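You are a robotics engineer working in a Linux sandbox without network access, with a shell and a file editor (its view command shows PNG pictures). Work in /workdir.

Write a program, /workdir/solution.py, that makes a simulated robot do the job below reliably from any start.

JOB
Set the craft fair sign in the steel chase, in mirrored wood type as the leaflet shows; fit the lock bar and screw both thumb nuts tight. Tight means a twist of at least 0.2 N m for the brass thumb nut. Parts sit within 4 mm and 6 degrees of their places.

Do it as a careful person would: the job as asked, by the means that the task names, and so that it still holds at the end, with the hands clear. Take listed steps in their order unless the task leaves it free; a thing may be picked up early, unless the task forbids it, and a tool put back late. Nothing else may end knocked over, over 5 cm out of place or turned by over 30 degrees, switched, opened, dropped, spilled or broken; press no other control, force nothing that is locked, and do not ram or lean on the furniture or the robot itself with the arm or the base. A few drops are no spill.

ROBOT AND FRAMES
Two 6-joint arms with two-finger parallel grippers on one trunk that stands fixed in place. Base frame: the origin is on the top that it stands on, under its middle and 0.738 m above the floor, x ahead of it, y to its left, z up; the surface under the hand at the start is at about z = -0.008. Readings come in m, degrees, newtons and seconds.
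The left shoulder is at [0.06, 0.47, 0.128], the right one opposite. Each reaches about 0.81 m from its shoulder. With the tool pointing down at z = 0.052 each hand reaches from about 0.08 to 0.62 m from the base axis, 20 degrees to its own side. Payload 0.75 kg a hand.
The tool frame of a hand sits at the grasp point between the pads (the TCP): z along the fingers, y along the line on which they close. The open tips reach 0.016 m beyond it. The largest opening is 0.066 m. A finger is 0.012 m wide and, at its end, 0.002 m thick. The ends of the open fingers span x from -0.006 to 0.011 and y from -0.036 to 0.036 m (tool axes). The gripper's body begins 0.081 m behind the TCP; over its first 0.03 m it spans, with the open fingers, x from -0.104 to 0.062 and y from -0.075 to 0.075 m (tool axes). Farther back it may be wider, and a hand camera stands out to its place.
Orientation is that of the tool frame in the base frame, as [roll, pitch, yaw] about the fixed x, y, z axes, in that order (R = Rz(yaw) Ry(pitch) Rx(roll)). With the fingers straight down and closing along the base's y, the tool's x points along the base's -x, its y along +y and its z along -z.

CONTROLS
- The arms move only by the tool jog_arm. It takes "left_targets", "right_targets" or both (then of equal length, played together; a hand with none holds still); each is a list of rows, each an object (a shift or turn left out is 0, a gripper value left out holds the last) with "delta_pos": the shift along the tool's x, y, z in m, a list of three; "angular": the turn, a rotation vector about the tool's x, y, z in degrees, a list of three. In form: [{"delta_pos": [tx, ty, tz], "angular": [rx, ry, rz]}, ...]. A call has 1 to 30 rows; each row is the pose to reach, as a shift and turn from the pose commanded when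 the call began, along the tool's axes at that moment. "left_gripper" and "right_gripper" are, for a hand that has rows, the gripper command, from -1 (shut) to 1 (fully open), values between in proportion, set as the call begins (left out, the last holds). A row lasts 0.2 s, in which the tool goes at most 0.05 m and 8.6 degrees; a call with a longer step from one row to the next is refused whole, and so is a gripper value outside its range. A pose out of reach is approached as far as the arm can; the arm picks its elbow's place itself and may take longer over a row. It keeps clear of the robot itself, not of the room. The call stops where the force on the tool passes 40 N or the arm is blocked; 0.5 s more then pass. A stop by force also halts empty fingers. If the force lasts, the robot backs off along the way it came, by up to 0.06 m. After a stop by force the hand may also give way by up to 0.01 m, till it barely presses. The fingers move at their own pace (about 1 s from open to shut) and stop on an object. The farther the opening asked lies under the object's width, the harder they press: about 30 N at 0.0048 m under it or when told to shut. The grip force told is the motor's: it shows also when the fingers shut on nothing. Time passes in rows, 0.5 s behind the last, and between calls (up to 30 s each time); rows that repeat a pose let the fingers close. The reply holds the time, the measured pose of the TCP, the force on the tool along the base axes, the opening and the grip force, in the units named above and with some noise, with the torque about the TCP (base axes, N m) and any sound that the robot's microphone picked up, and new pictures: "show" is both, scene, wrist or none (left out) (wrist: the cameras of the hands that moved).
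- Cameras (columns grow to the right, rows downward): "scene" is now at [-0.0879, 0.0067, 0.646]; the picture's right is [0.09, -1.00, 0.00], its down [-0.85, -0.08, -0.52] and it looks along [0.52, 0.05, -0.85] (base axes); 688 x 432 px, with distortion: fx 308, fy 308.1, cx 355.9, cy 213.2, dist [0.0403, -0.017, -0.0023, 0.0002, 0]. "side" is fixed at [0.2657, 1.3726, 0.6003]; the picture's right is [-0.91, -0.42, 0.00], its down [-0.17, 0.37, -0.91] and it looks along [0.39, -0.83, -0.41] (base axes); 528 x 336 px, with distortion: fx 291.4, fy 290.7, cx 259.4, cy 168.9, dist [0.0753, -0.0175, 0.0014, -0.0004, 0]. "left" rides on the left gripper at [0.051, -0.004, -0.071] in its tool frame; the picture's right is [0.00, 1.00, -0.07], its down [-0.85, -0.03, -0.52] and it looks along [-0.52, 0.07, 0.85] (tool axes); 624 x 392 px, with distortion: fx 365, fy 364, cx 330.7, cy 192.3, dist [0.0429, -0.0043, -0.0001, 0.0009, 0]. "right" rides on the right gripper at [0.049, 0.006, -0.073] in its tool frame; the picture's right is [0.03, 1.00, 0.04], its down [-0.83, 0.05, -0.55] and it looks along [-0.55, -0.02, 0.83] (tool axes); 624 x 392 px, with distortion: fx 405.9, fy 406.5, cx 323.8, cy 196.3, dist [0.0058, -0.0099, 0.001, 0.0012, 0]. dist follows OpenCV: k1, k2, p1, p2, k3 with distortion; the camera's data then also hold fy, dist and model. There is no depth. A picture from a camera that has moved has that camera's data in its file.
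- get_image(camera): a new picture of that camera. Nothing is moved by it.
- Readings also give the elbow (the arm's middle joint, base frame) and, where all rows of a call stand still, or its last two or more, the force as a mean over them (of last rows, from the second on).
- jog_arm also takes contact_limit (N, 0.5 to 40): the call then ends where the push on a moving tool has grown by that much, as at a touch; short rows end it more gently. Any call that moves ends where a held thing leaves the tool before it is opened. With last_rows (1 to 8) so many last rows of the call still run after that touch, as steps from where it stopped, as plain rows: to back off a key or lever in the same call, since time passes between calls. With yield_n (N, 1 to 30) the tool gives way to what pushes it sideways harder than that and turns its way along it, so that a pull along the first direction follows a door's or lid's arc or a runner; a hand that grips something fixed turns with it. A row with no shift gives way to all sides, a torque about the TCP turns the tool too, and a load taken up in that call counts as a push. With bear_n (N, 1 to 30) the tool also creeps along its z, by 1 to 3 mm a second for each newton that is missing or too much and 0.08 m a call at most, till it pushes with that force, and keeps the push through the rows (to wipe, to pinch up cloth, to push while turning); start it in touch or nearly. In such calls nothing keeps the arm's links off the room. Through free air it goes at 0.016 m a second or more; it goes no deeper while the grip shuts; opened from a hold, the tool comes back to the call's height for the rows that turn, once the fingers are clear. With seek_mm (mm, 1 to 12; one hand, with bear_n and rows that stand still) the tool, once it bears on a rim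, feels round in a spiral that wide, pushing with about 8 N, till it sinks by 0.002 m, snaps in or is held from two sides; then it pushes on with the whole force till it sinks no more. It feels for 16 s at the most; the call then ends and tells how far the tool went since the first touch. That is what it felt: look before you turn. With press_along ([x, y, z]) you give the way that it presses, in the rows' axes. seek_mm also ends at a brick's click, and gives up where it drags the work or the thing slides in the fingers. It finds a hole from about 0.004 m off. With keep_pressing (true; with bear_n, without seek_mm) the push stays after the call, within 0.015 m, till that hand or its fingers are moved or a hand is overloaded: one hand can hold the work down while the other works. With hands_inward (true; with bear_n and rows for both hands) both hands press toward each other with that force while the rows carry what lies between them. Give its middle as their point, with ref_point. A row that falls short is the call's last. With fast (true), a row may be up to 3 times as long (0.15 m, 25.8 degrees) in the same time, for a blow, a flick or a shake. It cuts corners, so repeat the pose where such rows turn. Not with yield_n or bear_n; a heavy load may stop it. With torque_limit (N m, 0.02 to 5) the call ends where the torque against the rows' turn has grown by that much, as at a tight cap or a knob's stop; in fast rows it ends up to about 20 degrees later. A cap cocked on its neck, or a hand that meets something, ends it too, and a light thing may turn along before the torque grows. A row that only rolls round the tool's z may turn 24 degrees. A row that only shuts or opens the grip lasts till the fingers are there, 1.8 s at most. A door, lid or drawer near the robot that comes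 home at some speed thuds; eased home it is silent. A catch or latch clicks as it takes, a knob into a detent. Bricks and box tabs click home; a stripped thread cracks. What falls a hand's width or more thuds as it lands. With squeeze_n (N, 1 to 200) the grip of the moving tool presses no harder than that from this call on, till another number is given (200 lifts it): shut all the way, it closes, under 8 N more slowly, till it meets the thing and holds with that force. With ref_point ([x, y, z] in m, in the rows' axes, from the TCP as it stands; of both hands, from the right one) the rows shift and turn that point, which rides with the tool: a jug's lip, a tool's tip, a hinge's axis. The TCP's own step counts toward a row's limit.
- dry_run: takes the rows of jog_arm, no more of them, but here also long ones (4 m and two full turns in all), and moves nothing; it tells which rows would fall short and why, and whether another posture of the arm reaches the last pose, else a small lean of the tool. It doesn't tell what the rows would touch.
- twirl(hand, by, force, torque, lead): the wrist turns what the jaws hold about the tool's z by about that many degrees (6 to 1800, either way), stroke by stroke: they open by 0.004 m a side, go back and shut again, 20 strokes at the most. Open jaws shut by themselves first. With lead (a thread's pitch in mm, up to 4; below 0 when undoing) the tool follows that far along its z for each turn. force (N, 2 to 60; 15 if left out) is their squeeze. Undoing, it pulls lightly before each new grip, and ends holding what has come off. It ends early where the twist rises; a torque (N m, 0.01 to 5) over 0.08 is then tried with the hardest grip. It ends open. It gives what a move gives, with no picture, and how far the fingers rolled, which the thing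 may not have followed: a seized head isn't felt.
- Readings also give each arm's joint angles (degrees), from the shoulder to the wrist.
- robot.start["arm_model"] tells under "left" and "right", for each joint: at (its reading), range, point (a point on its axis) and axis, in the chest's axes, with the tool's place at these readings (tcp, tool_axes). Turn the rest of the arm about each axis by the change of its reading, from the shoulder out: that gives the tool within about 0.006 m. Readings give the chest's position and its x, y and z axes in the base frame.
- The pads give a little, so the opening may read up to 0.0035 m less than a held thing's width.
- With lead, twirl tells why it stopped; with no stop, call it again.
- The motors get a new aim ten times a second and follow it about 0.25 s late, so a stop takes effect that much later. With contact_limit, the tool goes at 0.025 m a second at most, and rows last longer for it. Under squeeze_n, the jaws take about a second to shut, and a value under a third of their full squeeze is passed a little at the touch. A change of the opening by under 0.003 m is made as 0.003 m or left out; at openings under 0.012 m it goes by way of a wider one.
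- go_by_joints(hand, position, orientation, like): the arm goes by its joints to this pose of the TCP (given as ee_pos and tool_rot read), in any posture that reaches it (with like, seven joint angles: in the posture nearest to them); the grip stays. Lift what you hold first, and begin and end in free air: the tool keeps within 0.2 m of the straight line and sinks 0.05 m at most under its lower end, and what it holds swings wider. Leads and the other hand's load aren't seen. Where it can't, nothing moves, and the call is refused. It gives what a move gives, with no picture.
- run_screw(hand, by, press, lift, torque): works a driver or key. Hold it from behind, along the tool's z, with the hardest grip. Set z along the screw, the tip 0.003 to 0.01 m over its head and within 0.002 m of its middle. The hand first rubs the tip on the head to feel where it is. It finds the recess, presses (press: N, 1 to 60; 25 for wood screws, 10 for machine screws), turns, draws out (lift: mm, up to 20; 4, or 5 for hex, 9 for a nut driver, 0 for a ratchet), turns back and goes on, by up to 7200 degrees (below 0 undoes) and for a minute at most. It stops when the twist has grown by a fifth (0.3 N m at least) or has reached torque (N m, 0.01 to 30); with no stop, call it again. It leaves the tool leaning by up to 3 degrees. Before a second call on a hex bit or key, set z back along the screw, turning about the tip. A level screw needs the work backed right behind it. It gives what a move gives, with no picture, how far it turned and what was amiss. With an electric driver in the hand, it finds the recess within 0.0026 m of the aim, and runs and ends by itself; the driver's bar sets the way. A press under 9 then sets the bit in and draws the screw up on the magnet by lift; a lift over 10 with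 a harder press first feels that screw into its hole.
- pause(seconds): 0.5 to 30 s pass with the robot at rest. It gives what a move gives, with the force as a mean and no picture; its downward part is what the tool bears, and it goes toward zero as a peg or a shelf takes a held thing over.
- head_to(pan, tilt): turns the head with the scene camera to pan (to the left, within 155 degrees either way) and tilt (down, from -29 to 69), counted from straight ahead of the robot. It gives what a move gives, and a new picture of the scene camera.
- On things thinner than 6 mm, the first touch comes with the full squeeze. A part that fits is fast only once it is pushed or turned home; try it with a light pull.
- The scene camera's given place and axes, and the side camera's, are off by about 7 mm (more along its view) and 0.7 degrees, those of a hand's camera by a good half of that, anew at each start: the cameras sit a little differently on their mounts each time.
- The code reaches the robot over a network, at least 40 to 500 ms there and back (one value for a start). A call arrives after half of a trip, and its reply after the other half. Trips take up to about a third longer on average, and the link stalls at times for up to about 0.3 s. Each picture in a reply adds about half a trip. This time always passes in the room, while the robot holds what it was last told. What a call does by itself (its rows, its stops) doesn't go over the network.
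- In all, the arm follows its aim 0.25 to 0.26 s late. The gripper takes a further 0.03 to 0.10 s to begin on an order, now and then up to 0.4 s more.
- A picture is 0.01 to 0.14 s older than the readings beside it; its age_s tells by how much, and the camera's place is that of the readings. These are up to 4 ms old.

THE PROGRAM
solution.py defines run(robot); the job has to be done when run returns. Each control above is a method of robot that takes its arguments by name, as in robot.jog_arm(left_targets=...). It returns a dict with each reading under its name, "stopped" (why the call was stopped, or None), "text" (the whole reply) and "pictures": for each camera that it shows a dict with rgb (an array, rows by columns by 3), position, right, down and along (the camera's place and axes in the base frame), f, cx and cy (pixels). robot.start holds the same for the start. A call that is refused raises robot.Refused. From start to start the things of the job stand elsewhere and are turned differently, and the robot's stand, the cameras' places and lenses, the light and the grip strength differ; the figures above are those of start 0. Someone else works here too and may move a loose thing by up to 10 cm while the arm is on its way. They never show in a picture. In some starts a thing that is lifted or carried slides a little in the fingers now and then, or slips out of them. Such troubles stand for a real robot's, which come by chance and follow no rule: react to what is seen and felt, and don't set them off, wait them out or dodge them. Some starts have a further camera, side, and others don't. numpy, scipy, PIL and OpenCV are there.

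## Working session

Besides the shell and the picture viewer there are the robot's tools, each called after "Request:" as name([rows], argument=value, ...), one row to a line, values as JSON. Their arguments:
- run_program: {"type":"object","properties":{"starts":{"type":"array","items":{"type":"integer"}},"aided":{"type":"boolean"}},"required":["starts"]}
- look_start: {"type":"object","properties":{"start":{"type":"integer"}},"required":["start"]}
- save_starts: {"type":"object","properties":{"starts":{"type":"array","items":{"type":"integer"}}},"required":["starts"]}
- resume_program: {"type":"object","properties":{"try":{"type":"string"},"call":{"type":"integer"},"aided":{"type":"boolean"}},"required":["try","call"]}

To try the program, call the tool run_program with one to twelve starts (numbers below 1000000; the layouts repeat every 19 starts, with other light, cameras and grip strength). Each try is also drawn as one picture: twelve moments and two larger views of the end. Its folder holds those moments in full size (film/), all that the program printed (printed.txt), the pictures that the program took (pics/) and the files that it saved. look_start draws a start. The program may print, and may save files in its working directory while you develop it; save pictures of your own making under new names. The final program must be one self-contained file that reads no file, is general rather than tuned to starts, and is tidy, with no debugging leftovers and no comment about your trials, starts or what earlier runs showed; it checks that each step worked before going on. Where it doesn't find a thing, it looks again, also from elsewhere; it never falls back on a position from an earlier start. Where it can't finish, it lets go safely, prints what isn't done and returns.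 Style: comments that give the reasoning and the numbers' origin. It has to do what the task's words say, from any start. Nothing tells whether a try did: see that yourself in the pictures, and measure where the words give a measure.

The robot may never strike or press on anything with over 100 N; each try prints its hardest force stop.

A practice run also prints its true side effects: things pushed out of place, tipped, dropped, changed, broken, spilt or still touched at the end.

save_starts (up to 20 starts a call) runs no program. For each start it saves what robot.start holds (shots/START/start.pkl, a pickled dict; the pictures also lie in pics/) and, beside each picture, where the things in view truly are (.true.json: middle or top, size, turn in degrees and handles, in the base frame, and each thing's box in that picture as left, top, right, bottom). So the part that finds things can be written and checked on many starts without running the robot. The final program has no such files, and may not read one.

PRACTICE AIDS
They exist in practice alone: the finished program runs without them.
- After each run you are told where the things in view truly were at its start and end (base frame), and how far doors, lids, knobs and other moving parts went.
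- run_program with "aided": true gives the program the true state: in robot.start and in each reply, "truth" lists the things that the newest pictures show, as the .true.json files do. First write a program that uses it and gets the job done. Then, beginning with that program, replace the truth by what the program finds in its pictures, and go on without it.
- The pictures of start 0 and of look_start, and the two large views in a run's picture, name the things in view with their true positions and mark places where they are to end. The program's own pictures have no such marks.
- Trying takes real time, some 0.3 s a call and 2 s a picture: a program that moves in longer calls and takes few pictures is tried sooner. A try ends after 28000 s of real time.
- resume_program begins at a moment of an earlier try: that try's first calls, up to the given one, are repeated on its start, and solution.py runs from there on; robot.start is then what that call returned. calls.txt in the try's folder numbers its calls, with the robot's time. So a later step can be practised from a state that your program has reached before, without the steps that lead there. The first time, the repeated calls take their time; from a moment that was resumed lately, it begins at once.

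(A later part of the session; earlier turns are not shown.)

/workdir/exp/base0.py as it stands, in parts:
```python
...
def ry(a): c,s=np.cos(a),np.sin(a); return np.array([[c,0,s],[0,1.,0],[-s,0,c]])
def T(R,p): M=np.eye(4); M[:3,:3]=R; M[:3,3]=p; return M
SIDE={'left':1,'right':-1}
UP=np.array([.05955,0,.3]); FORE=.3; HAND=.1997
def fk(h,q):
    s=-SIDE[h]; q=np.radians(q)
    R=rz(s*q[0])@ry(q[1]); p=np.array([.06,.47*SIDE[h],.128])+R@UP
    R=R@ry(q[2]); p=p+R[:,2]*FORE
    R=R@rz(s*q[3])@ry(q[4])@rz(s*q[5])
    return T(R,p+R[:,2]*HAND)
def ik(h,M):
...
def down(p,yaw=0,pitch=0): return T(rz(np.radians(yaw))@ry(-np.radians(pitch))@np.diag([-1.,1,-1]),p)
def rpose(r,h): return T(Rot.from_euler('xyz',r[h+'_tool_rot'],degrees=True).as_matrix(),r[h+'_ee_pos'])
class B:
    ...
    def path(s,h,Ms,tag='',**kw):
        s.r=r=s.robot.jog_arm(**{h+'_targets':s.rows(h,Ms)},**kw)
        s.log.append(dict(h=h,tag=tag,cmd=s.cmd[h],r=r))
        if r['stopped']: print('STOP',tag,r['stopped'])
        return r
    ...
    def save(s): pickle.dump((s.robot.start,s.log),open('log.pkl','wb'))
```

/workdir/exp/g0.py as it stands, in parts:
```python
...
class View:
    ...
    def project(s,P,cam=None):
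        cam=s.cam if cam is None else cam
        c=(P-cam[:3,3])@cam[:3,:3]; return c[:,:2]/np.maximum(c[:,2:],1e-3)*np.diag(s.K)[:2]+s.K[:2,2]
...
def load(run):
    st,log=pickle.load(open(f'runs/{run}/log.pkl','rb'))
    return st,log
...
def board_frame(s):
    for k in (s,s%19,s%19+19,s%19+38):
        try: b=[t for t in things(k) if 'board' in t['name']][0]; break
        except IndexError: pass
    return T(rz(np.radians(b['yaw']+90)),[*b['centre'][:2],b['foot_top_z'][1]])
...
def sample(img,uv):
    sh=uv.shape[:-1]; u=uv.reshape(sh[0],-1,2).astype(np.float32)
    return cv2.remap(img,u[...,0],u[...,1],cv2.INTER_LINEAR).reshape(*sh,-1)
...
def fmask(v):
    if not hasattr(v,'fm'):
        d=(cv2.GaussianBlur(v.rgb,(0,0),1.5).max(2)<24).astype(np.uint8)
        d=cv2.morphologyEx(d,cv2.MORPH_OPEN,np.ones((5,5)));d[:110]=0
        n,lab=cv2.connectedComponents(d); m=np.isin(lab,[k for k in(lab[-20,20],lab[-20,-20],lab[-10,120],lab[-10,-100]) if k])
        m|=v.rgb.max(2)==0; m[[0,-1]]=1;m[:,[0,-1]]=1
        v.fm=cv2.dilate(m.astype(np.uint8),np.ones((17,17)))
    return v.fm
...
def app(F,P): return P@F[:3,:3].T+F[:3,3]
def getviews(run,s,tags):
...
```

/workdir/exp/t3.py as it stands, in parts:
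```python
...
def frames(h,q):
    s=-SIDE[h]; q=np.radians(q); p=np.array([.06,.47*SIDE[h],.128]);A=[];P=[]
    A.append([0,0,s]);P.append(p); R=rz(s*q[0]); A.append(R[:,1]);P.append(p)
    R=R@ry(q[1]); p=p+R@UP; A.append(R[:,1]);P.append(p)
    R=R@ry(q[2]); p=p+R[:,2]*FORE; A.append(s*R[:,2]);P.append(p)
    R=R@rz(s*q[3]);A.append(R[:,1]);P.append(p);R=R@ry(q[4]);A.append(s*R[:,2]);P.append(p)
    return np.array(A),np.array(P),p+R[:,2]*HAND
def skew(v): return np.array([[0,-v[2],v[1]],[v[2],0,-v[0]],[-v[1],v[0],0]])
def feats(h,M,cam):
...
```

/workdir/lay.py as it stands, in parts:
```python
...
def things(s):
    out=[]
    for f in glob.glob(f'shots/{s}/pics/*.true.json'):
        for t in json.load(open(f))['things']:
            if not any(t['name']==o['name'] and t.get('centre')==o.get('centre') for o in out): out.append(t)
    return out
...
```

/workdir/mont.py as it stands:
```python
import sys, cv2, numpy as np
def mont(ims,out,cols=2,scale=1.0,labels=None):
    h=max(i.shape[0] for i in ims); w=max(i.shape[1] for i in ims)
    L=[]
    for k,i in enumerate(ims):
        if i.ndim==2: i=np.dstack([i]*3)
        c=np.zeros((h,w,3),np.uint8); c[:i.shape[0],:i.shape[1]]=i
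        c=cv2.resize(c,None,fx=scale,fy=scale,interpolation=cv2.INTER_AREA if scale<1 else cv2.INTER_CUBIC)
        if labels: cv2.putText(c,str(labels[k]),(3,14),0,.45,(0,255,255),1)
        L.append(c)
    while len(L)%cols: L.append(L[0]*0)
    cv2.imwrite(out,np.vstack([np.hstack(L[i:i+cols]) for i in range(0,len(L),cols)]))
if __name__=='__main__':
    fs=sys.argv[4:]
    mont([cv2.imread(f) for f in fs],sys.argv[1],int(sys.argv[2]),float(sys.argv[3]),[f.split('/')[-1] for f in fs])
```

```bash
cd /workdir
cat > exp/e3.py <<'E'
def run(robot):
    b=B(robot)
    try: go(robot,b)
    finally: b.save()
LO=np.array([-170,-60,28,-120,20,-168]);HI=np.array([170,66,150,120,120,168])
def go(robot,b):
    TR={}
    def jm(h,q,tag,n=None,**kw):
        q0=ik(h,b.cmd[h]); S=[fk(h,q0+(q-q0)*t) for t in np.linspace(0,1,21)]
        d=max(max(np.linalg.norm((B_-A)[:3,3])/.045,Rot.from_matrix(B_[:3,:3]@A[:3,:3].T).magnitude()/.14) for A,B_ in zip(S,S[1:]))*20
        n=n or int(d*1.5)+3; t=np.arange(1,n+1)/n; Ms=[fk(h,q0+(q-q0)*u) for u in t*t*(3-2*t)]
        while len(Ms)>30: b.path(h,Ms[:20]); Ms=Ms[20:]
        r=b.path(h,Ms,tag,**kw)
        for t in r.get('truth',[]):
            if t.get('tilt',0)>5 and 'block' in t['name']: TR[t['name']]=t
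    def look(h,P,dist,tag,az=None,el=12,row=-.25):
        p=robot.start['pictures'][h]; M0=rpose(robot.start,h)
        C=np.linalg.inv(M0)@T(np.c_[p['right'],p['down'],p['along']],p['position']); best=(1e9,None); q0=ik(h,b.cmd[h])
        for yaw in range(-180,180,15):
          for pitch in(-20,-10,0,10,20):
            M=down([0,0,0],yaw,pitch); ray=np.array([0,row,1.]);ray/=np.linalg.norm(ray); c=(M@C@np.r_[ray*dist,1])[:3]
            M[:3,3]=np.array(P)-c; q=ik(h,M)
            if q is None or (q<LO).any() or (q>HI).any() or M[2,3]<.075 or np.hypot(M[0,3]-.06,M[1,3]-.47*SIDE[h])<.17: continue
            e=-(M@C)[:3,:3]@ray
            cost=abs(np.degrees(np.arccos(e[2]))-el)+np.abs(q-q0).max()*.02
            if az is not None: cost+=np.degrees(np.arccos(np.clip(e[:2]@[np.cos(np.radians(az)),np.sin(np.radians(az))]/np.linalg.norm(e[:2]),-1,1)))
            else: cost+=abs(np.sin(np.radians(yaw)))*15
            if cost<best[0]: best=(cost,q)
        if best[0]<40: jm(h,best[1],tag,show='wrist')
    rng=np.random.default_rng(1)
    for h in SIDE:
        M=down([.3,.4*SIDE[h],.25]); b.r=robot.go_by_joints(hand=h,position=M[:3,3].tolist(),orientation=[180,0,180]); b.cmd[h]=M; b.log.append(dict(h=h,tag='gbj',cmd=M,r=b.r))
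    for h,ys in(('left',(.5,.3,.1)),('right',(-.28,-.08))):
        for k,y in enumerate(ys):
            for x in (.17,.3,.43)[::1 if k%2==0 else -1]: look(h,[x+(.03 if y>.4 else 0),y,.01],.27,'survey')
        for t in list(TR.values()):
            if t['centre'][1]*SIDE[h]>0:
                look(h,t['centre'],.16,'tilted')
                for az in(0,90,180,270): look(h,t['centre'],.26,'oblique',az,45,.2)
        for k in range(7):
            r=rng.uniform(.2,.55);a=rng.uniform(.4,1.1); M=down([.06+r*np.cos(a),SIDE[h]*(.47-r*np.sin(a)),.12],rng.uniform(-60,60),0); M[0,3]=min(M[0,3],.42); q=ik(h,M)
            if q is None: continue
            jm(h,q,'big'); s=rng.choice([-1,1],6)
            jm(h,q+s*2.5,'fr',4);jm(h,q,'fr',4)
        if h=='left': jm(h,ik(h,down([.36,.15,.2],0,40)),'leaflet',show='wrist')
        jm(h,ik(h,down([.3,.4*SIDE[h],.25])),'big')
E
cat exp/base0.py exp/e3.py > solution.py
```

```text
(no output)
```

Request:
run_program(starts=[6,7,10,12,15,16], aided=true)

```text
start 6: the program ran to its end; ended at 175 s after 72 calls; force stops 0; side effects: none; picture: runs/008_start6/film.png
truly, at the start (base frame, m): steel type chase middle [0.329, 0.096, 0.027], turned -93.0 degrees; letter r block middle [0.295, -0.231, 0.022], turned 12.0 degrees; letter i block middle [0.197, 0.501, 0.022], turned 80.0 degrees; letter a block middle [0.241, -0.319, 0.022], turned 53.0 degrees; letter f block middle [0.361, 0.499, 0.022], turned -91.0 degrees; flower block middle [0.348, -0.228, 0.022], turned 149.0 degrees; letter t block middle [0.189, 0.306, 0.022], turned -36.0 degrees; letter f block middle [0.314, 0.468, 0.022], turned 82.0 degrees; letter a block middle [0.251, 0.412, 0.022], turned -145.0 degrees; letter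 r block middle [0.163, -0.202, 0.012], turned -126.0 degrees; letter c block middle [0.378, -0.295, 0.022], turned 44.0 degrees; lock bar middle [0.226, 0.097, 0.017], turned 93.0 degrees; brass thumb nut middle [0.436, -0.073, 0.019], turned -91.0 degrees; brass thumb nut middle [0.463, 0.095, 0.019], turned 165.0 degrees; blue work board middle [0.361, 0.101, 0.005], turned -88.0 degrees; typesetting leaflet middle [0.654, 0.087, 0.132], turned -91.0 degrees
truly, at the end (base frame, m): steel type chase middle [0.329, 0.096, 0.027], turned -93.0 degrees; letter r block middle [0.295, -0.231, 0.022], turned 12.0 degrees; letter i block middle [0.197, 0.501, 0.022], turned 80.0 degrees; letter a block middle [0.241, -0.319, 0.022], turned 53.0 degrees; letter f block middle [0.361, 0.499, 0.022], turned -91.0 degrees; flower block middle [0.348, -0.228, 0.022], turned 149.0 degrees; letter t block middle [0.189, 0.306, 0.022], turned -36.0 degrees; letter f block middle [0.314, 0.468, 0.022], turned 82.0 degrees; letter a block middle [0.251, 0.412, 0.022], turned -145.0 degrees; letter r block middle [0.163, -0.202, 0.012], turned -126.0 degrees; letter c block middle [0.378, -0.295, 0.022], turned 44.0 degrees; lock bar middle [0.226, 0.097, 0.017], turned 93.0 degrees; brass thumb nut middle [0.436, -0.073, 0.019], turned -91.0 degrees; brass thumb nut middle [0.463, 0.095, 0.019], turned 165.0 degrees; purple t-shirt middle [0.352, -0.464, 0.031], its own corners (two of the hem, then the upper outer ends) [[0.265, -0.475, 0.0], [0.339, -0.459, 0.0], [0.402, -0.561, 0.0], [0.291, -0.39, 0.0]], the middle of its top edge [0.441, -0.487, 0.001], 21% lying open; blue work board middle [0.361, 0.101, 0.005], turned -88.0 degrees

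start 7: the program ran to its end; ended at 187 s after 72 calls; force stops 0; side effects: none; picture: runs/008_start7/film.png
truly, at the start (base frame, m): steel type chase middle [0.295, 0.036, 0.022], turned -92.0 degrees; letter r block middle [0.292, -0.238, 0.017], turned -112.0 degrees; letter i block middle [0.299, 0.421, 0.017], turned 105.0 degrees; letter a block middle [0.401, -0.216, 0.017], turned -112.0 degrees; letter f block middle [0.41, 0.351, 0.017], turned -82.0 degrees; flower block middle [0.259, 0.447, 0.017], turned -69.0 degrees; letter t block middle [0.226, 0.382, 0.017], turned 46.0 degrees; letter f block middle [0.154, -0.06, 0.011], turned -91.0 degrees; letter a block middle [0.29, -0.356, 0.017], turned -85.0 degrees; letter r block middle [0.361, -0.326, 0.017], turned -106.0 degrees; letter c block middle [0.298, 0.301, 0.017], turned 88.0 degrees; lock bar middle [0.213, 0.041, 0.011], turned 92.0 degrees; brass thumb nut middle [0.416, -0.084, 0.013], turned 40.0 degrees; brass thumb nut middle [0.466, 0.125, 0.013], turned -126.0 degrees; blue work board middle [0.339, 0.035, 0.0], turned -92.0 degrees; typesetting leaflet middle [0.636, 0.023, 0.126], turned -92.0 degrees
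truly, at the end (base frame, m): steel type chase middle [0.295, 0.036, 0.022], turned -92.0 degrees; letter r block middle [0.292, -0.238, 0.017], turned -112.0 degrees; letter i block middle [0.299, 0.421, 0.017], turned 105.0 degrees; letter a block middle [0.401, -0.216, 0.017], turned -112.0 degrees; letter f block middle [0.41, 0.351, 0.017], turned -82.0 degrees; flower block middle [0.259, 0.447, 0.017], turned -69.0 degrees; letter t block middle [0.226, 0.382, 0.017], turned 46.0 degrees; letter f block middle [0.154, -0.06, 0.011], turned -91.0 degrees; letter a block middle [0.29, -0.356, 0.017], turned -85.0 degrees; letter r block middle [0.361, -0.326, 0.017], turned -106.0 degrees; letter c block middle [0.298, 0.301, 0.017], turned 88.0 degrees; lock bar middle [0.213, 0.041, 0.011], turned 92.0 degrees; brass thumb nut middle [0.416, -0.084, 0.013], turned 40.0 degrees; brass thumb nut middle [0.466, 0.125, 0.013], turned -126.0 degrees; purple t-shirt middle [0.297, -0.503, 0.026], its own corners (two of the hem, then the upper outer ends) [[0.209, -0.509, -0.005], [0.284, -0.498, -0.005], [0.34, -0.604, -0.005], [0.24, -0.426, -0.005]], the middle of its top edge [0.384, -0.532, -0.005], 21% lying open; purple two-by-three sloped brick middle [0.264, 0.35, -0.183], turned 87.0 degrees

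start 10: the program ran to its end; ended at 187 s after 73 calls; force stops 0; side effects: none; picture: runs/008_start10/film.png
truly, at the start (base frame, m): steel type chase middle [0.324, 0.176, 0.024], turned -94.0 degrees; letter r block middle [0.352, -0.18, 0.019], turned 86.0 degrees; letter i block middle [0.215, 0.567, 0.019], turned -150.0 degrees; letter a block middle [0.399, -0.202, 0.019], turned 158.0 degrees; letter f block middle [0.329, 0.547, 0.019], turned -79.0 degrees; flower block middle [0.327, -0.284, 0.015], turned 16.0 degrees; letter t block middle [0.234, -0.255, 0.019], turned -76.0 degrees; letter f block middle [0.271, 0.425, 0.019], turned -174.0 degrees; letter a block middle [0.213, 0.495, 0.019], turned 1.0 degrees; letter r block middle [0.308, -0.09, 0.019], turned 33.0 degrees; letter c block middle [0.207, 0.43, 0.019], turned 87.0 degrees; lock bar middle [0.175, 0.155, 0.006], turned -90.0 degrees; brass thumb nut middle [0.504, 0.108, 0.015], turned -137.0 degrees; brass thumb nut middle [0.46, -0.031, 0.015], turned -68.0 degrees; blue work board middle [0.367, 0.158, 0.001], turned -90.0 degrees; purple t-shirt middle [0.341, -0.406, 0.028], its own corners (two of the hem, then the upper outer ends) [[0.254, -0.415, -0.004], [0.328, -0.401, -0.003], [0.387, -0.505, -0.004], [0.282, -0.331, -0.004]], the middle of its top edge [0.429, -0.432, -0.003], 21% lying open
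truly, at the end (base frame, m): steel type chase middle [0.324, 0.176, 0.024], turned -94.0 degrees; letter r block middle [0.352, -0.18, 0.019], turned 86.0 degrees; letter i block middle [0.215, 0.567, 0.019], turned -150.0 degrees; letter a block middle [0.399, -0.202, 0.019], turned 158.0 degrees; letter f block middle [0.329, 0.547, 0.019], turned -79.0 degrees; flower block middle [0.327, -0.284, 0.015], turned 16.0 degrees; letter t block middle [0.234, -0.255, 0.019], turned -76.0 degrees; letter f block middle [0.271, 0.425, 0.019], turned -174.0 degrees; letter a block middle [0.213, 0.495, 0.019], turned 1.0 degrees; letter r block middle [0.308, -0.09, 0.019], turned 33.0 degrees; letter c block middle [0.207, 0.43, 0.019], turned 87.0 degrees; lock bar middle [0.175, 0.155, 0.006], turned -90.0 degrees; brass thumb nut middle [0.504, 0.108, 0.015], turned -137.0 degrees; brass thumb nut middle [0.46, -0.031, 0.015], turned -68.0 degrees; purple t-shirt middle [0.341, -0.406, 0.028], its own corners (two of the hem, then the upper outer ends) [[0.253, -0.414, -0.004], [0.328, -0.401, -0.004], [0.387, -0.505, -0.004], [0.282, -0.331, -0.004]], the middle of its top edge [0.429, -0.431, -0.003], 21% lying open; blue work board middle [0.367, 0.158, 0.001], turned -90.0 degrees

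start 12: the program ran to its end; ended at 205 s after 72 calls; force stops 0; side effects: none; picture: runs/008_start12/film.png
truly, at the start (base frame, m): steel type chase middle [0.321, 0.029, 0.025], turned -93.0 degrees; letter r block middle [0.384, -0.285, 0.021], turned 126.0 degrees; letter a block middle [0.146, -0.143, 0.012], turned 59.0 degrees; letter f block middle [0.363, 0.422, 0.021], turned -171.0 degrees; flower block middle [0.324, -0.239, 0.021], turned 5.0 degrees; letter t block middle [0.195, 0.321, 0.021], turned 133.0 degrees; letter f block middle [0.236, -0.276, 0.021], turned -111.0 degrees; letter a block middle [0.156, 0.257, 0.009], turned -70.0 degrees; letter r block middle [0.215, -0.319, 0.021], turned 145.0 degrees; letter c block middle [0.299, 0.297, 0.021], turned 175.0 degrees; lock bar middle [0.232, 0.047, 0.015], turned 94.0 degrees; brass thumb nut middle [0.467, -0.058, 0.017], turned 144.0 degrees; brass thumb nut middle [0.452, 0.07, 0.017], turned 51.0 degrees; blue work board middle [0.353, 0.05, 0.004], turned -92.0 degrees; typesetting leaflet middle [0.648, 0.042, 0.13], turned -91.0 degrees; purple t-shirt middle [0.308, -0.513, 0.03], its own corners (two of the hem, then the upper outer ends) [[0.221, -0.519, -0.001], [0.295, -0.508, -0.001], [0.351, -0.614, -0.001], [0.251, -0.437, -0.001]], the middle of its top edge [0.395, -0.542, 0.0], 21% lying open
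truly, at the end (base frame, m): steel type chase middle [0.321, 0.029, 0.025], turned -93.0 degrees; letter r block middle [0.384, -0.285, 0.021], turned 126.0 degrees; letter i block middle [0.292, 0.392, 0.021], turned 136.0 degrees; letter a block middle [0.146, -0.143, 0.012], turned 59.0 degrees; letter f block middle [0.363, 0.422, 0.021], turned -171.0 degrees; flower block middle [0.324, -0.239, 0.021], turned 5.0 degrees; letter t block middle [0.195, 0.321, 0.021], turned 133.0 degrees; letter f block middle [0.236, -0.276, 0.021], turned -111.0 degrees; letter a block middle [0.156, 0.257, 0.009], turned -70.0 degrees; letter r block middle [0.215, -0.319, 0.021], turned 145.0 degrees; letter c block middle [0.299, 0.297, 0.021], turned 175.0 degrees; lock bar middle [0.232, 0.047, 0.015], turned 94.0 degrees; brass thumb nut middle [0.467, -0.058, 0.017], turned 144.0 degrees; brass thumb nut middle [0.452, 0.07, 0.017], turned 51.0 degrees; purple t-shirt middle [0.308, -0.513, 0.03], its own corners (two of the hem, then the upper outer ends) [[0.221, -0.519, -0.001], [0.295, -0.508, -0.001], [0.351, -0.614, -0.001], [0.251, -0.437, -0.001]], the middle of its top edge [0.395, -0.542, 0.0], 21% lying open; blue work board middle [0.353, 0.05, 0.004], turned -92.0 degrees

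start 15: the program ran to its end; ended at 216 s after 81 calls; force stops 0; side effects: none; picture: runs/008_start15/film.png
truly, at the start (base frame, m): steel type chase middle [0.327, 0.199, 0.026], turned -89.0 degrees; letter r block middle [0.178, -0.186, 0.01], turned 105.0 degrees; letter i block middle [0.183, 0.595, 0.016], turned -61.0 degrees; letter a block middle [0.274, 0.579, 0.022], turned -46.0 degrees; letter f block middle [0.331, 0.458, 0.022], turned 157.0 degrees; flower block middle [0.376, -0.034, 0.022], turned -146.0 degrees; letter t block middle [0.366, 0.59, 0.022], turned 95.0 degrees; letter f block middle [0.368, -0.204, 0.022], turned 24.0 degrees; letter a block middle [0.227, 0.516, 0.022], turned 9.0 degrees; letter r block middle [0.283, -0.256, 0.012], turned 39.0 degrees; letter c block middle [0.334, -0.136, 0.022], turned -86.0 degrees; lock bar middle [0.236, 0.198, 0.016], turned 92.0 degrees; brass thumb nut middle [0.509, 0.36, 0.018], turned 115.0 degrees; brass thumb nut middle [0.477, 0.235, 0.018], turned -116.0 degrees; purple t-shirt middle [0.352, -0.365, 0.031], its own corners (two of the hem, then the upper outer ends) [[0.265, -0.375, 0.0], [0.339, -0.36, 0.0], [0.4, -0.463, 0.0], [0.292, -0.291, 0.0]], the middle of its top edge [0.441, -0.389, 0.0], 21% lying open; blue work board middle [0.371, 0.2, 0.005], turned -89.0 degrees
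truly, at the end (base frame, m): steel type chase middle [0.327, 0.199, 0.026], turned -89.0 degrees; letter r block middle [0.178, -0.186, 0.01], turned 105.0 degrees; letter i block middle [0.183, 0.595, 0.016], turned -61.0 degrees; letter a block middle [0.274, 0.579, 0.022], turned -46.0 degrees; letter f block middle [0.331, 0.458, 0.022], turned 157.0 degrees; flower block middle [0.376, -0.034, 0.022], turned -146.0 degrees; letter t block middle [0.366, 0.59, 0.022], turned 95.0 degrees; letter f block middle [0.368, -0.204, 0.022], turned 24.0 degrees; letter a block middle [0.227, 0.516, 0.022], turned 9.0 degrees; letter r block middle [0.283, -0.256, 0.012], turned 39.0 degrees; letter c block middle [0.334, -0.136, 0.022], turned -86.0 degrees; lock bar middle [0.236, 0.198, 0.016], turned 92.0 degrees; brass thumb nut middle [0.509, 0.36, 0.018], turned 115.0 degrees; brass thumb nut middle [0.477, 0.235, 0.018], turned -116.0 degrees; purple t-shirt middle [0.351, -0.361, 0.028], its own corners (two of the hem, then the upper outer ends) [[0.265, -0.374, 0.0], [0.339, -0.36, 0.0], [0.4, -0.463, 0.0], [0.292, -0.291, 0.0]], the middle of its top edge [0.441, -0.389, 0.0], 21% lying open; blue work board middle [0.371, 0.2, 0.005], turned -89.0 degrees

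start 16: the program ran to its end; ended at 181 s after 72 calls; force stops 0; side effects: none; picture: runs/008_start16/film.png
truly, at the start (base frame, m): steel type chase middle [0.322, 0.145, 0.027], turned -95.0 degrees; letter r block middle [0.285, 0.362, 0.023], turned 115.0 degrees; letter i block middle [0.22, 0.422, 0.023], turned -34.0 degrees; letter a block middle [0.272, -0.164, 0.023], turned 160.0 degrees; letter f block middle [0.435, 0.456, 0.023], turned 110.0 degrees; flower block middle [0.39, -0.131, 0.023], turned 72.0 degrees; letter t block middle [0.273, -0.237, 0.023], turned -118.0 degrees; letter f block middle [0.35, -0.248, 0.023], turned -121.0 degrees; letter a block middle [0.339, 0.532, 0.023], turned 38.0 degrees; letter r block middle [0.154, -0.065, 0.013], turned -133.0 degrees; letter c block middle [0.226, 0.512, 0.023], turned 147.0 degrees; lock bar middle [0.231, 0.136, 0.017], turned 85.0 degrees; brass thumb nut middle [0.427, 0.184, 0.019], turned 76.0 degrees; brass thumb nut middle [0.456, -0.023, 0.019], turned -151.0 degrees; blue work board middle [0.353, 0.144, 0.006], turned -92.0 degrees; purple t-shirt middle [0.31, -0.419, 0.032], its own corners (two of the hem, then the upper outer ends) [[0.222, -0.425, 0.001], [0.297, -0.413, 0.001], [0.353, -0.519, 0.001], [0.253, -0.342, 0.001]], the middle of its top edge [0.397, -0.447, 0.002], 21% lying open
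truly, at the end (base frame, m): steel type chase middle [0.322, 0.145, 0.027], turned -95.0 degrees; letter r block middle [0.285, 0.362, 0.023], turned 115.0 degrees; letter i block middle [0.22, 0.422, 0.023], turned -34.0 degrees; letter a block middle [0.272, -0.164, 0.023], turned 160.0 degrees; letter f block middle [0.435, 0.456, 0.023], turned 110.0 degrees; flower block middle [0.39, -0.131, 0.023], turned 72.0 degrees; letter t block middle [0.273, -0.237, 0.023], turned -118.0 degrees; letter f block middle [0.35, -0.248, 0.023], turned -121.0 degrees; letter a block middle [0.339, 0.532, 0.023], turned 38.0 degrees; letter r block middle [0.154, -0.065, 0.013], turned -133.0 degrees; letter c block middle [0.226, 0.512, 0.023], turned 147.0 degrees; lock bar middle [0.231, 0.136, 0.017], turned 85.0 degrees; brass thumb nut middle [0.427, 0.184, 0.019], turned 76.0 degrees; brass thumb nut middle [0.456, -0.023, 0.019], turned -151.0 degrees; purple t-shirt middle [0.31, -0.419, 0.033], its own corners (two of the hem, then the upper outer ends) [[0.222, -0.424, 0.001], [0.297, -0.413, 0.001], [0.353, -0.519, 0.001], [0.253, -0.342, 0.001]], the middle of its top edge [0.397, -0.447, 0.001], 21% lying open; blue work board middle [0.353, 0.144, 0.006], turned -92.0 degrees
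```

```bash
cd /workdir; cat > exp/t4.py <<'E'
exec(open('exp/t3.py').read().split('def skew')[0])
ims=[];lf=[]
for s in(6,7,10,12,15,16):
    st,log=load(f'008_start{s}')
    for l in log:
        if l['tag'] in('tilted','oblique'):
            v=View(l['r']['pictures'][l['h']]); c=(312,100) if l['tag']=='tilted' else (312,270); r=90 if l['tag']=='tilted' else 60
            ims.append(cv2.resize(np.clip(cv2.getRectSubPix(v.rgb,(2*r,2*r),c)*1.3,0,255).astype(np.uint8)[...,::-1],(150,150),interpolation=cv2.INTER_CUBIC)); cv2.putText(ims[-1],str(s),(2,12),0,.4,(0,255,255))
        if l['tag']=='leaflet': lf.append(l['r']['pictures']['left']['rgb'][::-1,::-1,::-1][60:,150:600])
    for h in SIDE:
        D=[];prev=None
        for l in log:
            if l['h']!=h: continue
            qc=ik(h,l['cmd']);qr=ik(h,rpose(l['r'],h))
            if l['tag']=='fr' and qc is not None and qr is not None:
                A,P,t=frames(h,qr);ms=[(.8,(P[1]+P[2])/2,1),(.8,(P[2]+P[3])/2,2),(.8,P[3]+.4*(t-P[3]),4)]
                tau=np.array([sum(m*np.cross(c-P[j],[0,0,-9.81])@A[j] for m,c,k in ms if j<=k) for j in range(6)])
                D.append((qr-qc,np.sign(qc-prev),tau))
            prev=qc
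        D=np.array(D);o=''
        for j in range(6):
            sg,ta=D[:,1,j],D[:,2,j];A=np.c_[sg*0+1,-sg]
            if j in(1,2): A=np.c_[A,ta-3,-sg*(ta-3)]
            x=np.linalg.lstsq(A,D[:,0,j],rcond=None)[0];o+=f' {x} {np.std(D[:,0,j]-A@x):.2f}'
        print(s,h[0],o)
mont(ims,'v/a.png',10,1);mont(lf,'v/b.png',3,1)
E
python3 -W ignore -c "exec(open('exp/t4.py').read())"
```

```text
6 l  [0.02 0.17] 0.14 [0.53 0.49 0.17 0.1 ] 0.10 [ 0.63  0.35 -0.85  0.18] 0.12 [0.03 0.25] 0.11 [0.09 0.27] 0.13 [0.02 0.17] 0.16
6 r  [-0.01  0.24] 0.10 [0.53 0.46 0.15 0.08] 0.10 [ 0.24  0.49  0.31 -0.22] 0.14 [-0.01  0.17] 0.10 [0.11 0.19] 0.12 [-0.01  0.2 ] 0.15
7 l  [-0.04  0.19] 0.08 [0.65 0.51 0.12 0.07] 0.12 [ 0.59  0.42 -0.63 -0.03] 0.17 [-0.01  0.19] 0.10 [0.06 0.27] 0.15 [-0.04  0.18] 0.13
7 r  [-0.02  0.2 ] 0.16 [0.51 0.49 0.16 0.08] 0.08 [ 0.51  0.5  -0.31 -0.2 ] 0.11 [0.01 0.24] 0.15 [-0.06  0.18] 0.19 [0.01 0.07] 0.22
10 l  [-0.06  0.09] 0.12 [0.53 0.4  0.17 0.12] 0.10 [ 0.68  0.25 -0.99  0.94] 0.13 [-0.01  0.17] 0.11 [0.04 0.3 ] 0.19 [-0.08  0.13] 0.16
10 r  [-0.01  0.22] 0.04 [0.46 0.49 0.12 0.06] 0.09 [0.37 0.4  0.69 0.07] 0.15 [-0.03  0.19] 0.11 [-0.01  0.24] 0.19 [-0.02  0.19] 0.11
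12 l  [-0.02  0.17] 0.06 [0.52 0.44 0.16 0.09] 0.11 [ 0.23  0.48  0.57 -0.09] 0.14 [0.01 0.18] 0.12 [0.04 0.29] 0.13 [-0.03  0.16] 0.15
12 r  [0.01 0.15] 0.11 [0.46 0.37 0.14 0.1 ] 0.07 [ 0.39  0.46  0.34 -0.23] 0.11 [-0.02  0.2 ] 0.10 [-0.01  0.24] 0.09 [0.03 0.23] 0.18
15 l  [0.02 0.17] 0.09 [0.58 0.45 0.13 0.11] 0.08 [0.24 0.36 0.38 0.38] 0.11 [0.01 0.24] 0.08 [0.05 0.33] 0.12 [0.05 0.16] 0.13
15 r  [-0.01  0.2 ] 0.07 [0.47 0.48 0.15 0.09] 0.08 [ 0.42  0.41  0.23 -0.24] 0.09 [-0.03  0.16] 0.07 [-0.05  0.28] 0.13 [0.01 0.23] 0.10
16 l  [-0.07  0.16] 0.08 [0.49 0.49 0.18 0.09] 0.12 [ 1.05  0.58 -1.92 -0.26] 0.08 [-0.01  0.06] 0.07 [0.03 0.25] 0.15 [-0.04  0.17] 0.09
16 r  [-0.77  0.  ] 2.88 [-6.82  0.27  0.43  0.11] 2.21 [ 4.66  0.5  11.23 -1.76] 2.51 [0.23 0.28] 0.62 [-0.29  0.25] 2.09 [9.1  0.02] 2.78
```

View /workdir/v/a.png

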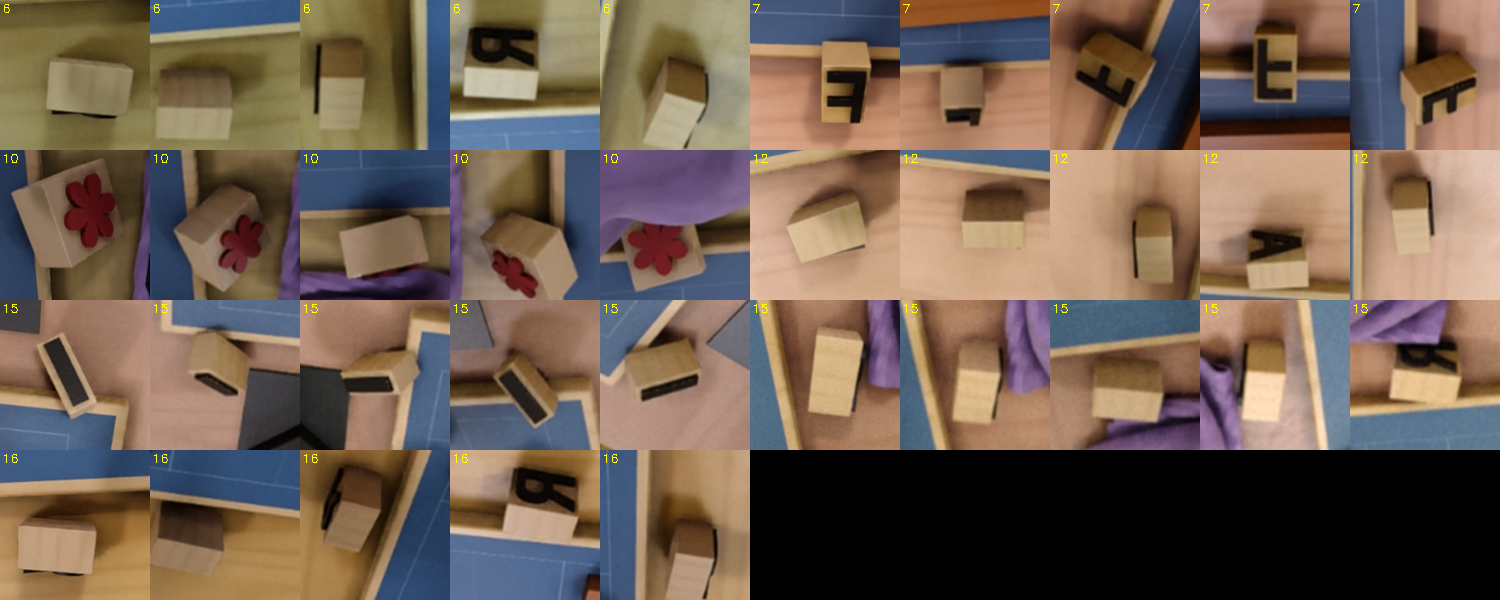

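View /workdir/v/b.png

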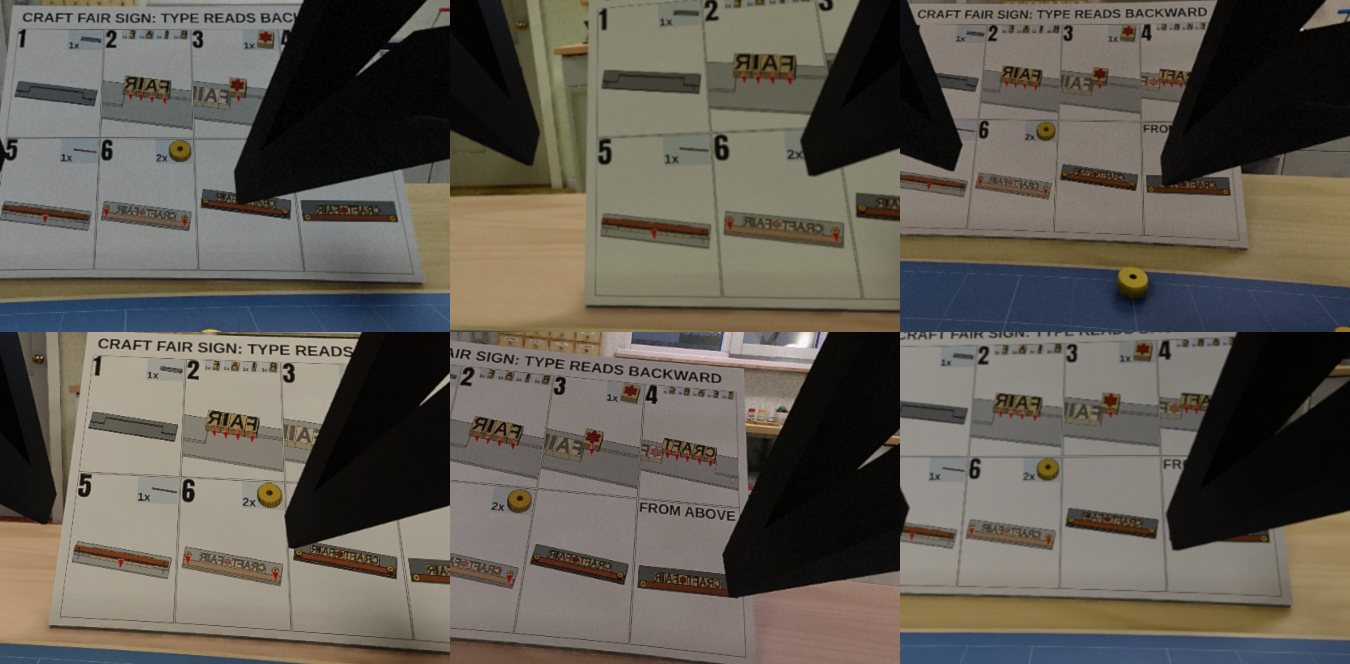

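```bash
cd /workdir
cat > exp/t4.py <<'E'
exec(open('exp/t3.py').read().split('def skew')[0])
D=[]
for s in(6,7,10,12,15,16):
    st,log=load(f'008_start{s}')
    for h in SIDE:
        prev=None
        for l in log:
            if l['h']!=h: continue
            qc=ik(h,l['cmd']);qr=ik(h,rpose(l['r'],h))
            ex=[t for t in l['r']['text'].split('\n') if not t.startswith(('left','right','time','chest','head'))]
            if ex or np.abs(qr-qc).max()>2.5: print(s,h,l['tag'],qc,qr,l['cmd'][:3,3],ex,l['r']['stopped'])
            if np.abs(qr-qc).max()>2.5: print(l['r']['text']);break
            if l['tag'] in('fr','big','survey'):
                a=np.radians(qr); u=(ry(a[1])@UP)[0]; f=.3*np.sin(a[1]+a[2]); A,P,t=frames(h,qr); g=np.cross(t-P[3],[0,0,-1])@A.T
                D.append((qr-qc,np.where(abs(qc-prev)>2,np.sign(qc-prev),0),[u,f,g[1],g[3],g[4],l['tag']=='fr']))
            prev=qc
D=np.array(D)
for fr in(1,0):
  for j in range(6):
    d=D[(D[:,1,j]!=0)&(D[:,2,5]==fr)];sg=d[:,1,j];u,f,g,g3,g4,_=d[:,2].T
    A=np.array({0:[-sg],1:[-sg,-sg*(u+.5*f),u,f,g],2:[-sg,-sg*f,f,g],3:[-sg,g3],4:[-sg,g4],5:[-sg]}[j]).T
    x=np.linalg.lstsq(A,d[:,0,j],rcond=None)[0];print(fr,j,x,np.std(d[:,0,j]-A@x).round(2))
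E
python3 -W ignore -c "exec(open('exp/t4.py').read())"
```

```text
10 left fr [54.49 36.94 53.46 -2.5  87.09 59.43] [54.38 39.59 52.76 -2.39 87.74 59.3 ] [0.38 0.04 0.13] [] None
time: 75.5
left_ee_pos: [0.3792, 0.0387, 0.1094]
left_tool_rot: [178.7, 2.0, -175.2]
left_ft_force: [11.6, -16.7, 1.5]
left_moment: [0.15, 0.19, -0.01]
left_width: 0.0659
left_grasp_force: 0.2
left_joint angles: [54.4, 39.6, 0.0, 52.8, -2.3, 87.7, 59.2]
left_elbow: [0.1978, 0.277, 0.3209]
right_ee_pos: [0.3018, -0.3986, 0.2458]
right_tool_rot: [-179.8, -0.8, -179.9]
right_ft_force: [6.7, 2.5, 2.6]
right_moment: [0.14, -0.2, 0.02]
right_width: 0.0659
right_grasp_force: 0.0
right_joint angles: [16.4, -19.6, 0.0, 106.8, 0.1, 93.7, 16.3]
right_elbow: [0.017, -0.4831, 0.4311]
left joints allow a turn about the tool's z of: [230.0, -110.0]
chest position: [-0.0001, -0.0001, 0.128]
chest axes: [[1.0, 0.0, 0.0], [0.0, 1.0, 0.0], [0.0, 0.0, 1.0]]
16 right oblique [96.48  9.64 97.15  0.   73.21 81.48] [94.72 15.19 90.75  0.   75.95 90.02] [ 0.02 -0.08  0.13] [] None
time: 130.8
left_ee_pos: [0.3021, 0.3992, 0.2452]
left_tool_rot: [179.7, -0.6, 179.9]
left_ft_force: [6.7, -2.4, 1.2]
left_moment: [0.02, -0.22, 0.02]
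left_width: 0.066
left_grasp_force: 0.1
left_joint angles: [16.4, -19.7, 0.0, 106.9, -0.1, 93.5, 16.3]
left_elbow: [0.0169, 0.4829, 0.4308]
right_ee_pos: [0.0256, -0.0535, 0.1199]
right_tool_rot: [-178.1, 0.0, -175.3]
right_ft_force: [-0.7, 11.5, 0.9]
right_moment: [-0.24, 0.07, -0.05]
right_width: 0.066
right_grasp_force: 0.1
right_joint angles: [94.7, 15.2, 0.0, 90.8, 0.0, 75.9, 90.0]
right_elbow: [0.049, -0.3339, 0.402]
right hand out of reach, approached as far as the arm can: row 16 (row 16: the arm would meet the robot's body; short by 0.009 m and 4.0 degrees)
right joints allow a turn about the tool's z of: [80.0, 0.0]
chest position: [-0.0001, -0.0, 0.128]
chest axes: [[1.0, 0.0, 0.0], [0.0, 1.0, 0.0], [0.0, 0.0, 1.0]]
1 0 [0.18] 0.11
1 1 [0.22 1.82 2.88 2.05 2.52] 0.12
1 2 [ 0.62 -0.64  1.4  -3.11] 0.17
1 3 [0.18 3.87] 0.12
1 4 [0.25 0.11] 0.16
1 5 [0.17] 0.16
0 0 [0.18] 0.14
0 1 [0.16 2.08 2.62 2.24 4.08] 0.16
0 2 [ 0.85 -1.31  1.42 -3.67] 0.25
0 3 [0.14 1.68] 0.09
0 4 [0.23 1.29] 0.2
0 5 [0.18] 0.21
```

```bash
cd /workdir
cat > exp/t5.py <<'E'
exec(open('exp/g0.py').read())
for name,o in pickle.load(open('v/glyph.pkl','rb')):
    g=cv2.GaussianBlur(o[...,1],(0,0),1); c=g[25:175,60:140]; th=(np.percentile(c,10)*.58+np.percentile(c,90)*.42)
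    g=cv2.resize(g,None,fx=4,fy=4,interpolation=cv2.INTER_CUBIC)
    cs,hi=cv2.findContours((g<th).astype(np.uint8),cv2.RETR_CCOMP,cv2.CHAIN_APPROX_NONE)
    for c in cs:
        x,y,w,h=cv2.boundingRect(c)
        if y<95 or y+h>705 or x<100 or x+w>700 or h<60: continue
        p=(cv2.approxPolyDP(c,9,True)[:,0]-1.5-400)*.05/.99*[1,-1]
        print(name[7] if 'let' in name else '*',' '.join(f'{a:.1f},{b:.1f}' for a,b in p))
import os
R=[]
for s in(6,7,10,12,15,16):
    V=getviews(f'008_start{s}',s,('survey',));I=np.linalg.inv(board_frame(s))
    for h in SIDE:
        D={}
        for v in V:
            if v.l['h']!=h: continue
            for t in things(s)+[dict(name='table',centre=app(board_frame(s),np.array([-.2,0,0])),foot_top_z=[0,-I[2,3]-.012]),dict(name='blue',centre=app(board_frame(s),np.array([.07,.0,0])),foot_top_z=[0,-I[2,3]])]:
                n=t['name'].split()[-1]
                if n in('leaflet','board') or 'flower' in t['name']: continue
                c=app(I,np.array([*t['centre'][:2],t.get('foot_top_z',[0,.05])[1]]))
                if n=='chase': c[2]=.009
                P=c+np.random.uniform(-1,1,(80,3))*[.007,.1 if n in('chase','blue','table') else .007,0]
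                uv=v.project(P)[None]; px=sample(v.rgb,uv)[0][sample(1-fmask(v),uv)[0,:,0]>0]
                if len(px)<40: continue
                if n=='block':
                    o=np.argsort(px[:,0]);D.setdefault('ink',[]).append(px[o[:10]].mean(0));px=px[o[-10:]]
                D.setdefault(n,[]).append(np.median(px,0))
        o=''
        for n in('blue','chase','block','ink','table','bar','nut','t-shirt'):
            if n in D: r,g,b=np.median(D[n],0)+4;o+=f' {n[:3]} {g:3.0f} {np.log(b/r):5.2f} {np.log(g/r):5.2f}|'
        print(f'{s:2}{h[0]}',o)
E
python3 -W ignore -c "exec(open('exp/t5.py').read())"
```

```text
r 11.0,14.3 -2.7,14.3 -5.6,13.5 -8.1,11.7 -9.9,7.4 -9.7,3.5 -7.9,-0.4 -5.2,-2.8 -10.7,-14.5 -5.5,-14.5 -0.6,-5.5 2.0,-3.8 4.5,-3.9 5.9,-5.1 6.4,-14.5 11.1,-14.4
r -3.5,7.8 -1.2,9.4 4.6,9.1 6.1,7.0 5.8,1.7 -0.3,1.2 -2.8,1.8 -4.0,2.9 -4.6,4.9
i -2.9,14.3 -3.6,13.2 -3.5,-13.7 -3.1,-14.3 3.2,-14.3 3.8,-7.6 3.6,13.7 3.0,14.3
a 2.7,14.7 -2.5,14.6 -3.2,13.9 -11.6,-13.2 -11.3,-14.2 -7.1,-14.1 -4.9,-7.8 -1.4,-6.8 4.3,-7.2 7.2,-13.9 11.8,-13.8 4.2,11.9
f -7.6,14.3 -7.7,9.9 3.1,9.3 4.2,6.3 3.6,1.4 -7.0,0.7 -7.7,-0.7 -7.4,-3.4 3.4,-4.2 4.1,-5.3 4.5,-14.2 8.5,-14.3 8.6,14.1 4.3,14.6
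* -0.5,13.8 -2.8,12.3 -4.5,8.1 -9.4,8.8 -11.7,7.2 -11.8,3.9 -9.5,0.6 -11.7,-3.1 -12.1,-5.1 -11.8,-6.6 -10.4,-8.1 -4.0,-8.7 -2.6,-12.3 0.2,-13.6 2.7,-12.4 4.9,-7.9 9.3,-8.4 12.0,-6.8 12.2,-4.1 9.7,-0.0 12.1,3.9 12.0,6.8 10.4,8.3 5.7,8.4 4.5,9.0 2.1,13.1
t 9.1,14.7 -4.9,14.7 -8.9,13.9 -8.6,9.9 -3.1,9.3 -2.0,7.2 -1.2,-14.4 2.0,-14.5 3.0,-13.9 3.2,7.1 4.2,8.7 9.6,10.1 9.9,13.2
f -8.3,14.3 -8.2,9.9 1.5,9.5 2.9,7.4 3.5,4.5 1.7,1.0 -8.0,0.6 -8.0,-3.6 1.7,-4.3 3.0,-6.2 3.7,-14.5 8.3,-14.5 8.3,14.2
a -3.0,14.5 -11.8,-14.3 -7.0,-14.3 -3.7,-7.6 -1.2,-6.9 4.4,-7.4 7.1,-14.3 11.8,-14.3 3.2,14.1
a 0.9,5.3 2.4,0.4 1.8,-1.8 -0.4,-2.2 -2.0,0.8 -0.8,4.1
r -5.8,12.9 -8.3,9.7 -8.7,4.3 -6.8,-0.1 -4.0,-3.0 -9.7,-14.4 -4.5,-14.5 1.4,-4.3 5.1,-3.6 7.1,-5.2 7.5,-14.3 12.3,-14.5 12.2,14.3 -0.8,14.5
r 6.4,9.3 7.3,5.4 6.7,1.8 -0.1,1.4 -2.8,3.2 -3.6,5.6 -1.9,8.9 3.7,9.8
r -15.0,4.1 -14.8,0.6
c -1.4,14.5 -6.2,13.0 -8.8,10.0 -9.7,7.2 -6.2,5.8 -4.3,8.5 -1.4,10.1 0.9,9.9 3.2,8.5 5.4,3.7 4.9,-5.5 3.0,-8.1 0.8,-9.2 -1.5,-9.1 -3.6,-8.1 -6.4,-4.7 -9.5,-5.9 -10.1,-6.9 -8.5,-10.3 -6.0,-12.7 -2.8,-14.1 -0.3,-14.3 4.5,-13.1 7.4,-10.3 9.7,-5.4 10.2,1.8 9.4,7.0 6.8,11.7 4.4,13.7
 6l  blu  84  0.71  0.37| cha 106  0.13  0.07| blo 123 -0.36 -0.11| ink  25  0.08  0.00| tab 118 -0.52 -0.11| bar  82 -1.16 -0.48| nut 139 -1.13 -0.17|
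 6r  blo 121 -0.30 -0.06| ink  62  0.41  0.34| tab  64  0.70  0.34|
 7l  blu  80  0.35  0.22| cha  94 -0.09 -0.00| blo 140 -0.55 -0.11| ink  28 -0.40 -0.14| tab 140 -0.52 -0.19| bar  78 -1.29 -0.45| nut 146 -1.43 -0.13|
 7r  blu  77  0.48  0.19| cha 104 -0.02 -0.07| blo  95 -0.47 -0.22| ink  25 -0.29 -0.20| tab 120 -0.38 -0.25| bar  70 -1.10 -0.51| nut 110 -1.89 -0.25|
10l  blu  58  0.60  0.27| cha  56 -0.01 -0.04| blo 103 -0.49 -0.19| ink  24 -0.21 -0.14| tab  70 -0.96 -0.27| bar  63 -1.33 -0.50| nut 107 -1.77 -0.18|
10r  blo  96 -0.43 -0.20| ink  22 -0.06 -0.09| nut 112 -1.47 -0.23| t-s  66  0.15 -0.26|
12l  blu  83  0.53  0.30| cha  98 -0.01 -0.00| blo 116 -0.41 -0.17| ink  29 -0.31 -0.16| tab 141 -0.48 -0.22| bar  65 -1.04 -0.60| nut 132 -1.43 -0.26|
12r  blu 102  0.40  0.19| cha 140 -0.00 -0.02| blo 131 -0.36 -0.13| ink  41 -0.02 -0.09| tab 144 -0.42 -0.21| bar 107 -0.75 -0.44| nut 174 -1.17 -0.25|
15l  blu  85  0.47  0.22| cha  90  0.01 -0.03| blo 127 -0.43 -0.17| ink  30 -0.19 -0.17| tab 100 -0.47 -0.27| bar  66 -1.37 -0.57| nut 119 -1.45 -0.24|
15r  blo 127 -0.43 -0.16| ink  33 -0.43 -0.22| t-s  75  0.05 -0.27|
16l  blu  75  0.56  0.30| cha  77  0.05  0.01| blo 114 -0.37 -0.14| ink  27 -0.13 -0.09| tab 127 -0.66 -0.17| bar  60 -1.29 -0.50| nut 115 -1.42 -0.20|
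16r  blo 117 -0.39 -0.19| ink  25 -0.10 -0.12| nut 128 -1.35 -0.24| t-s  76  0.19 -0.28|
```

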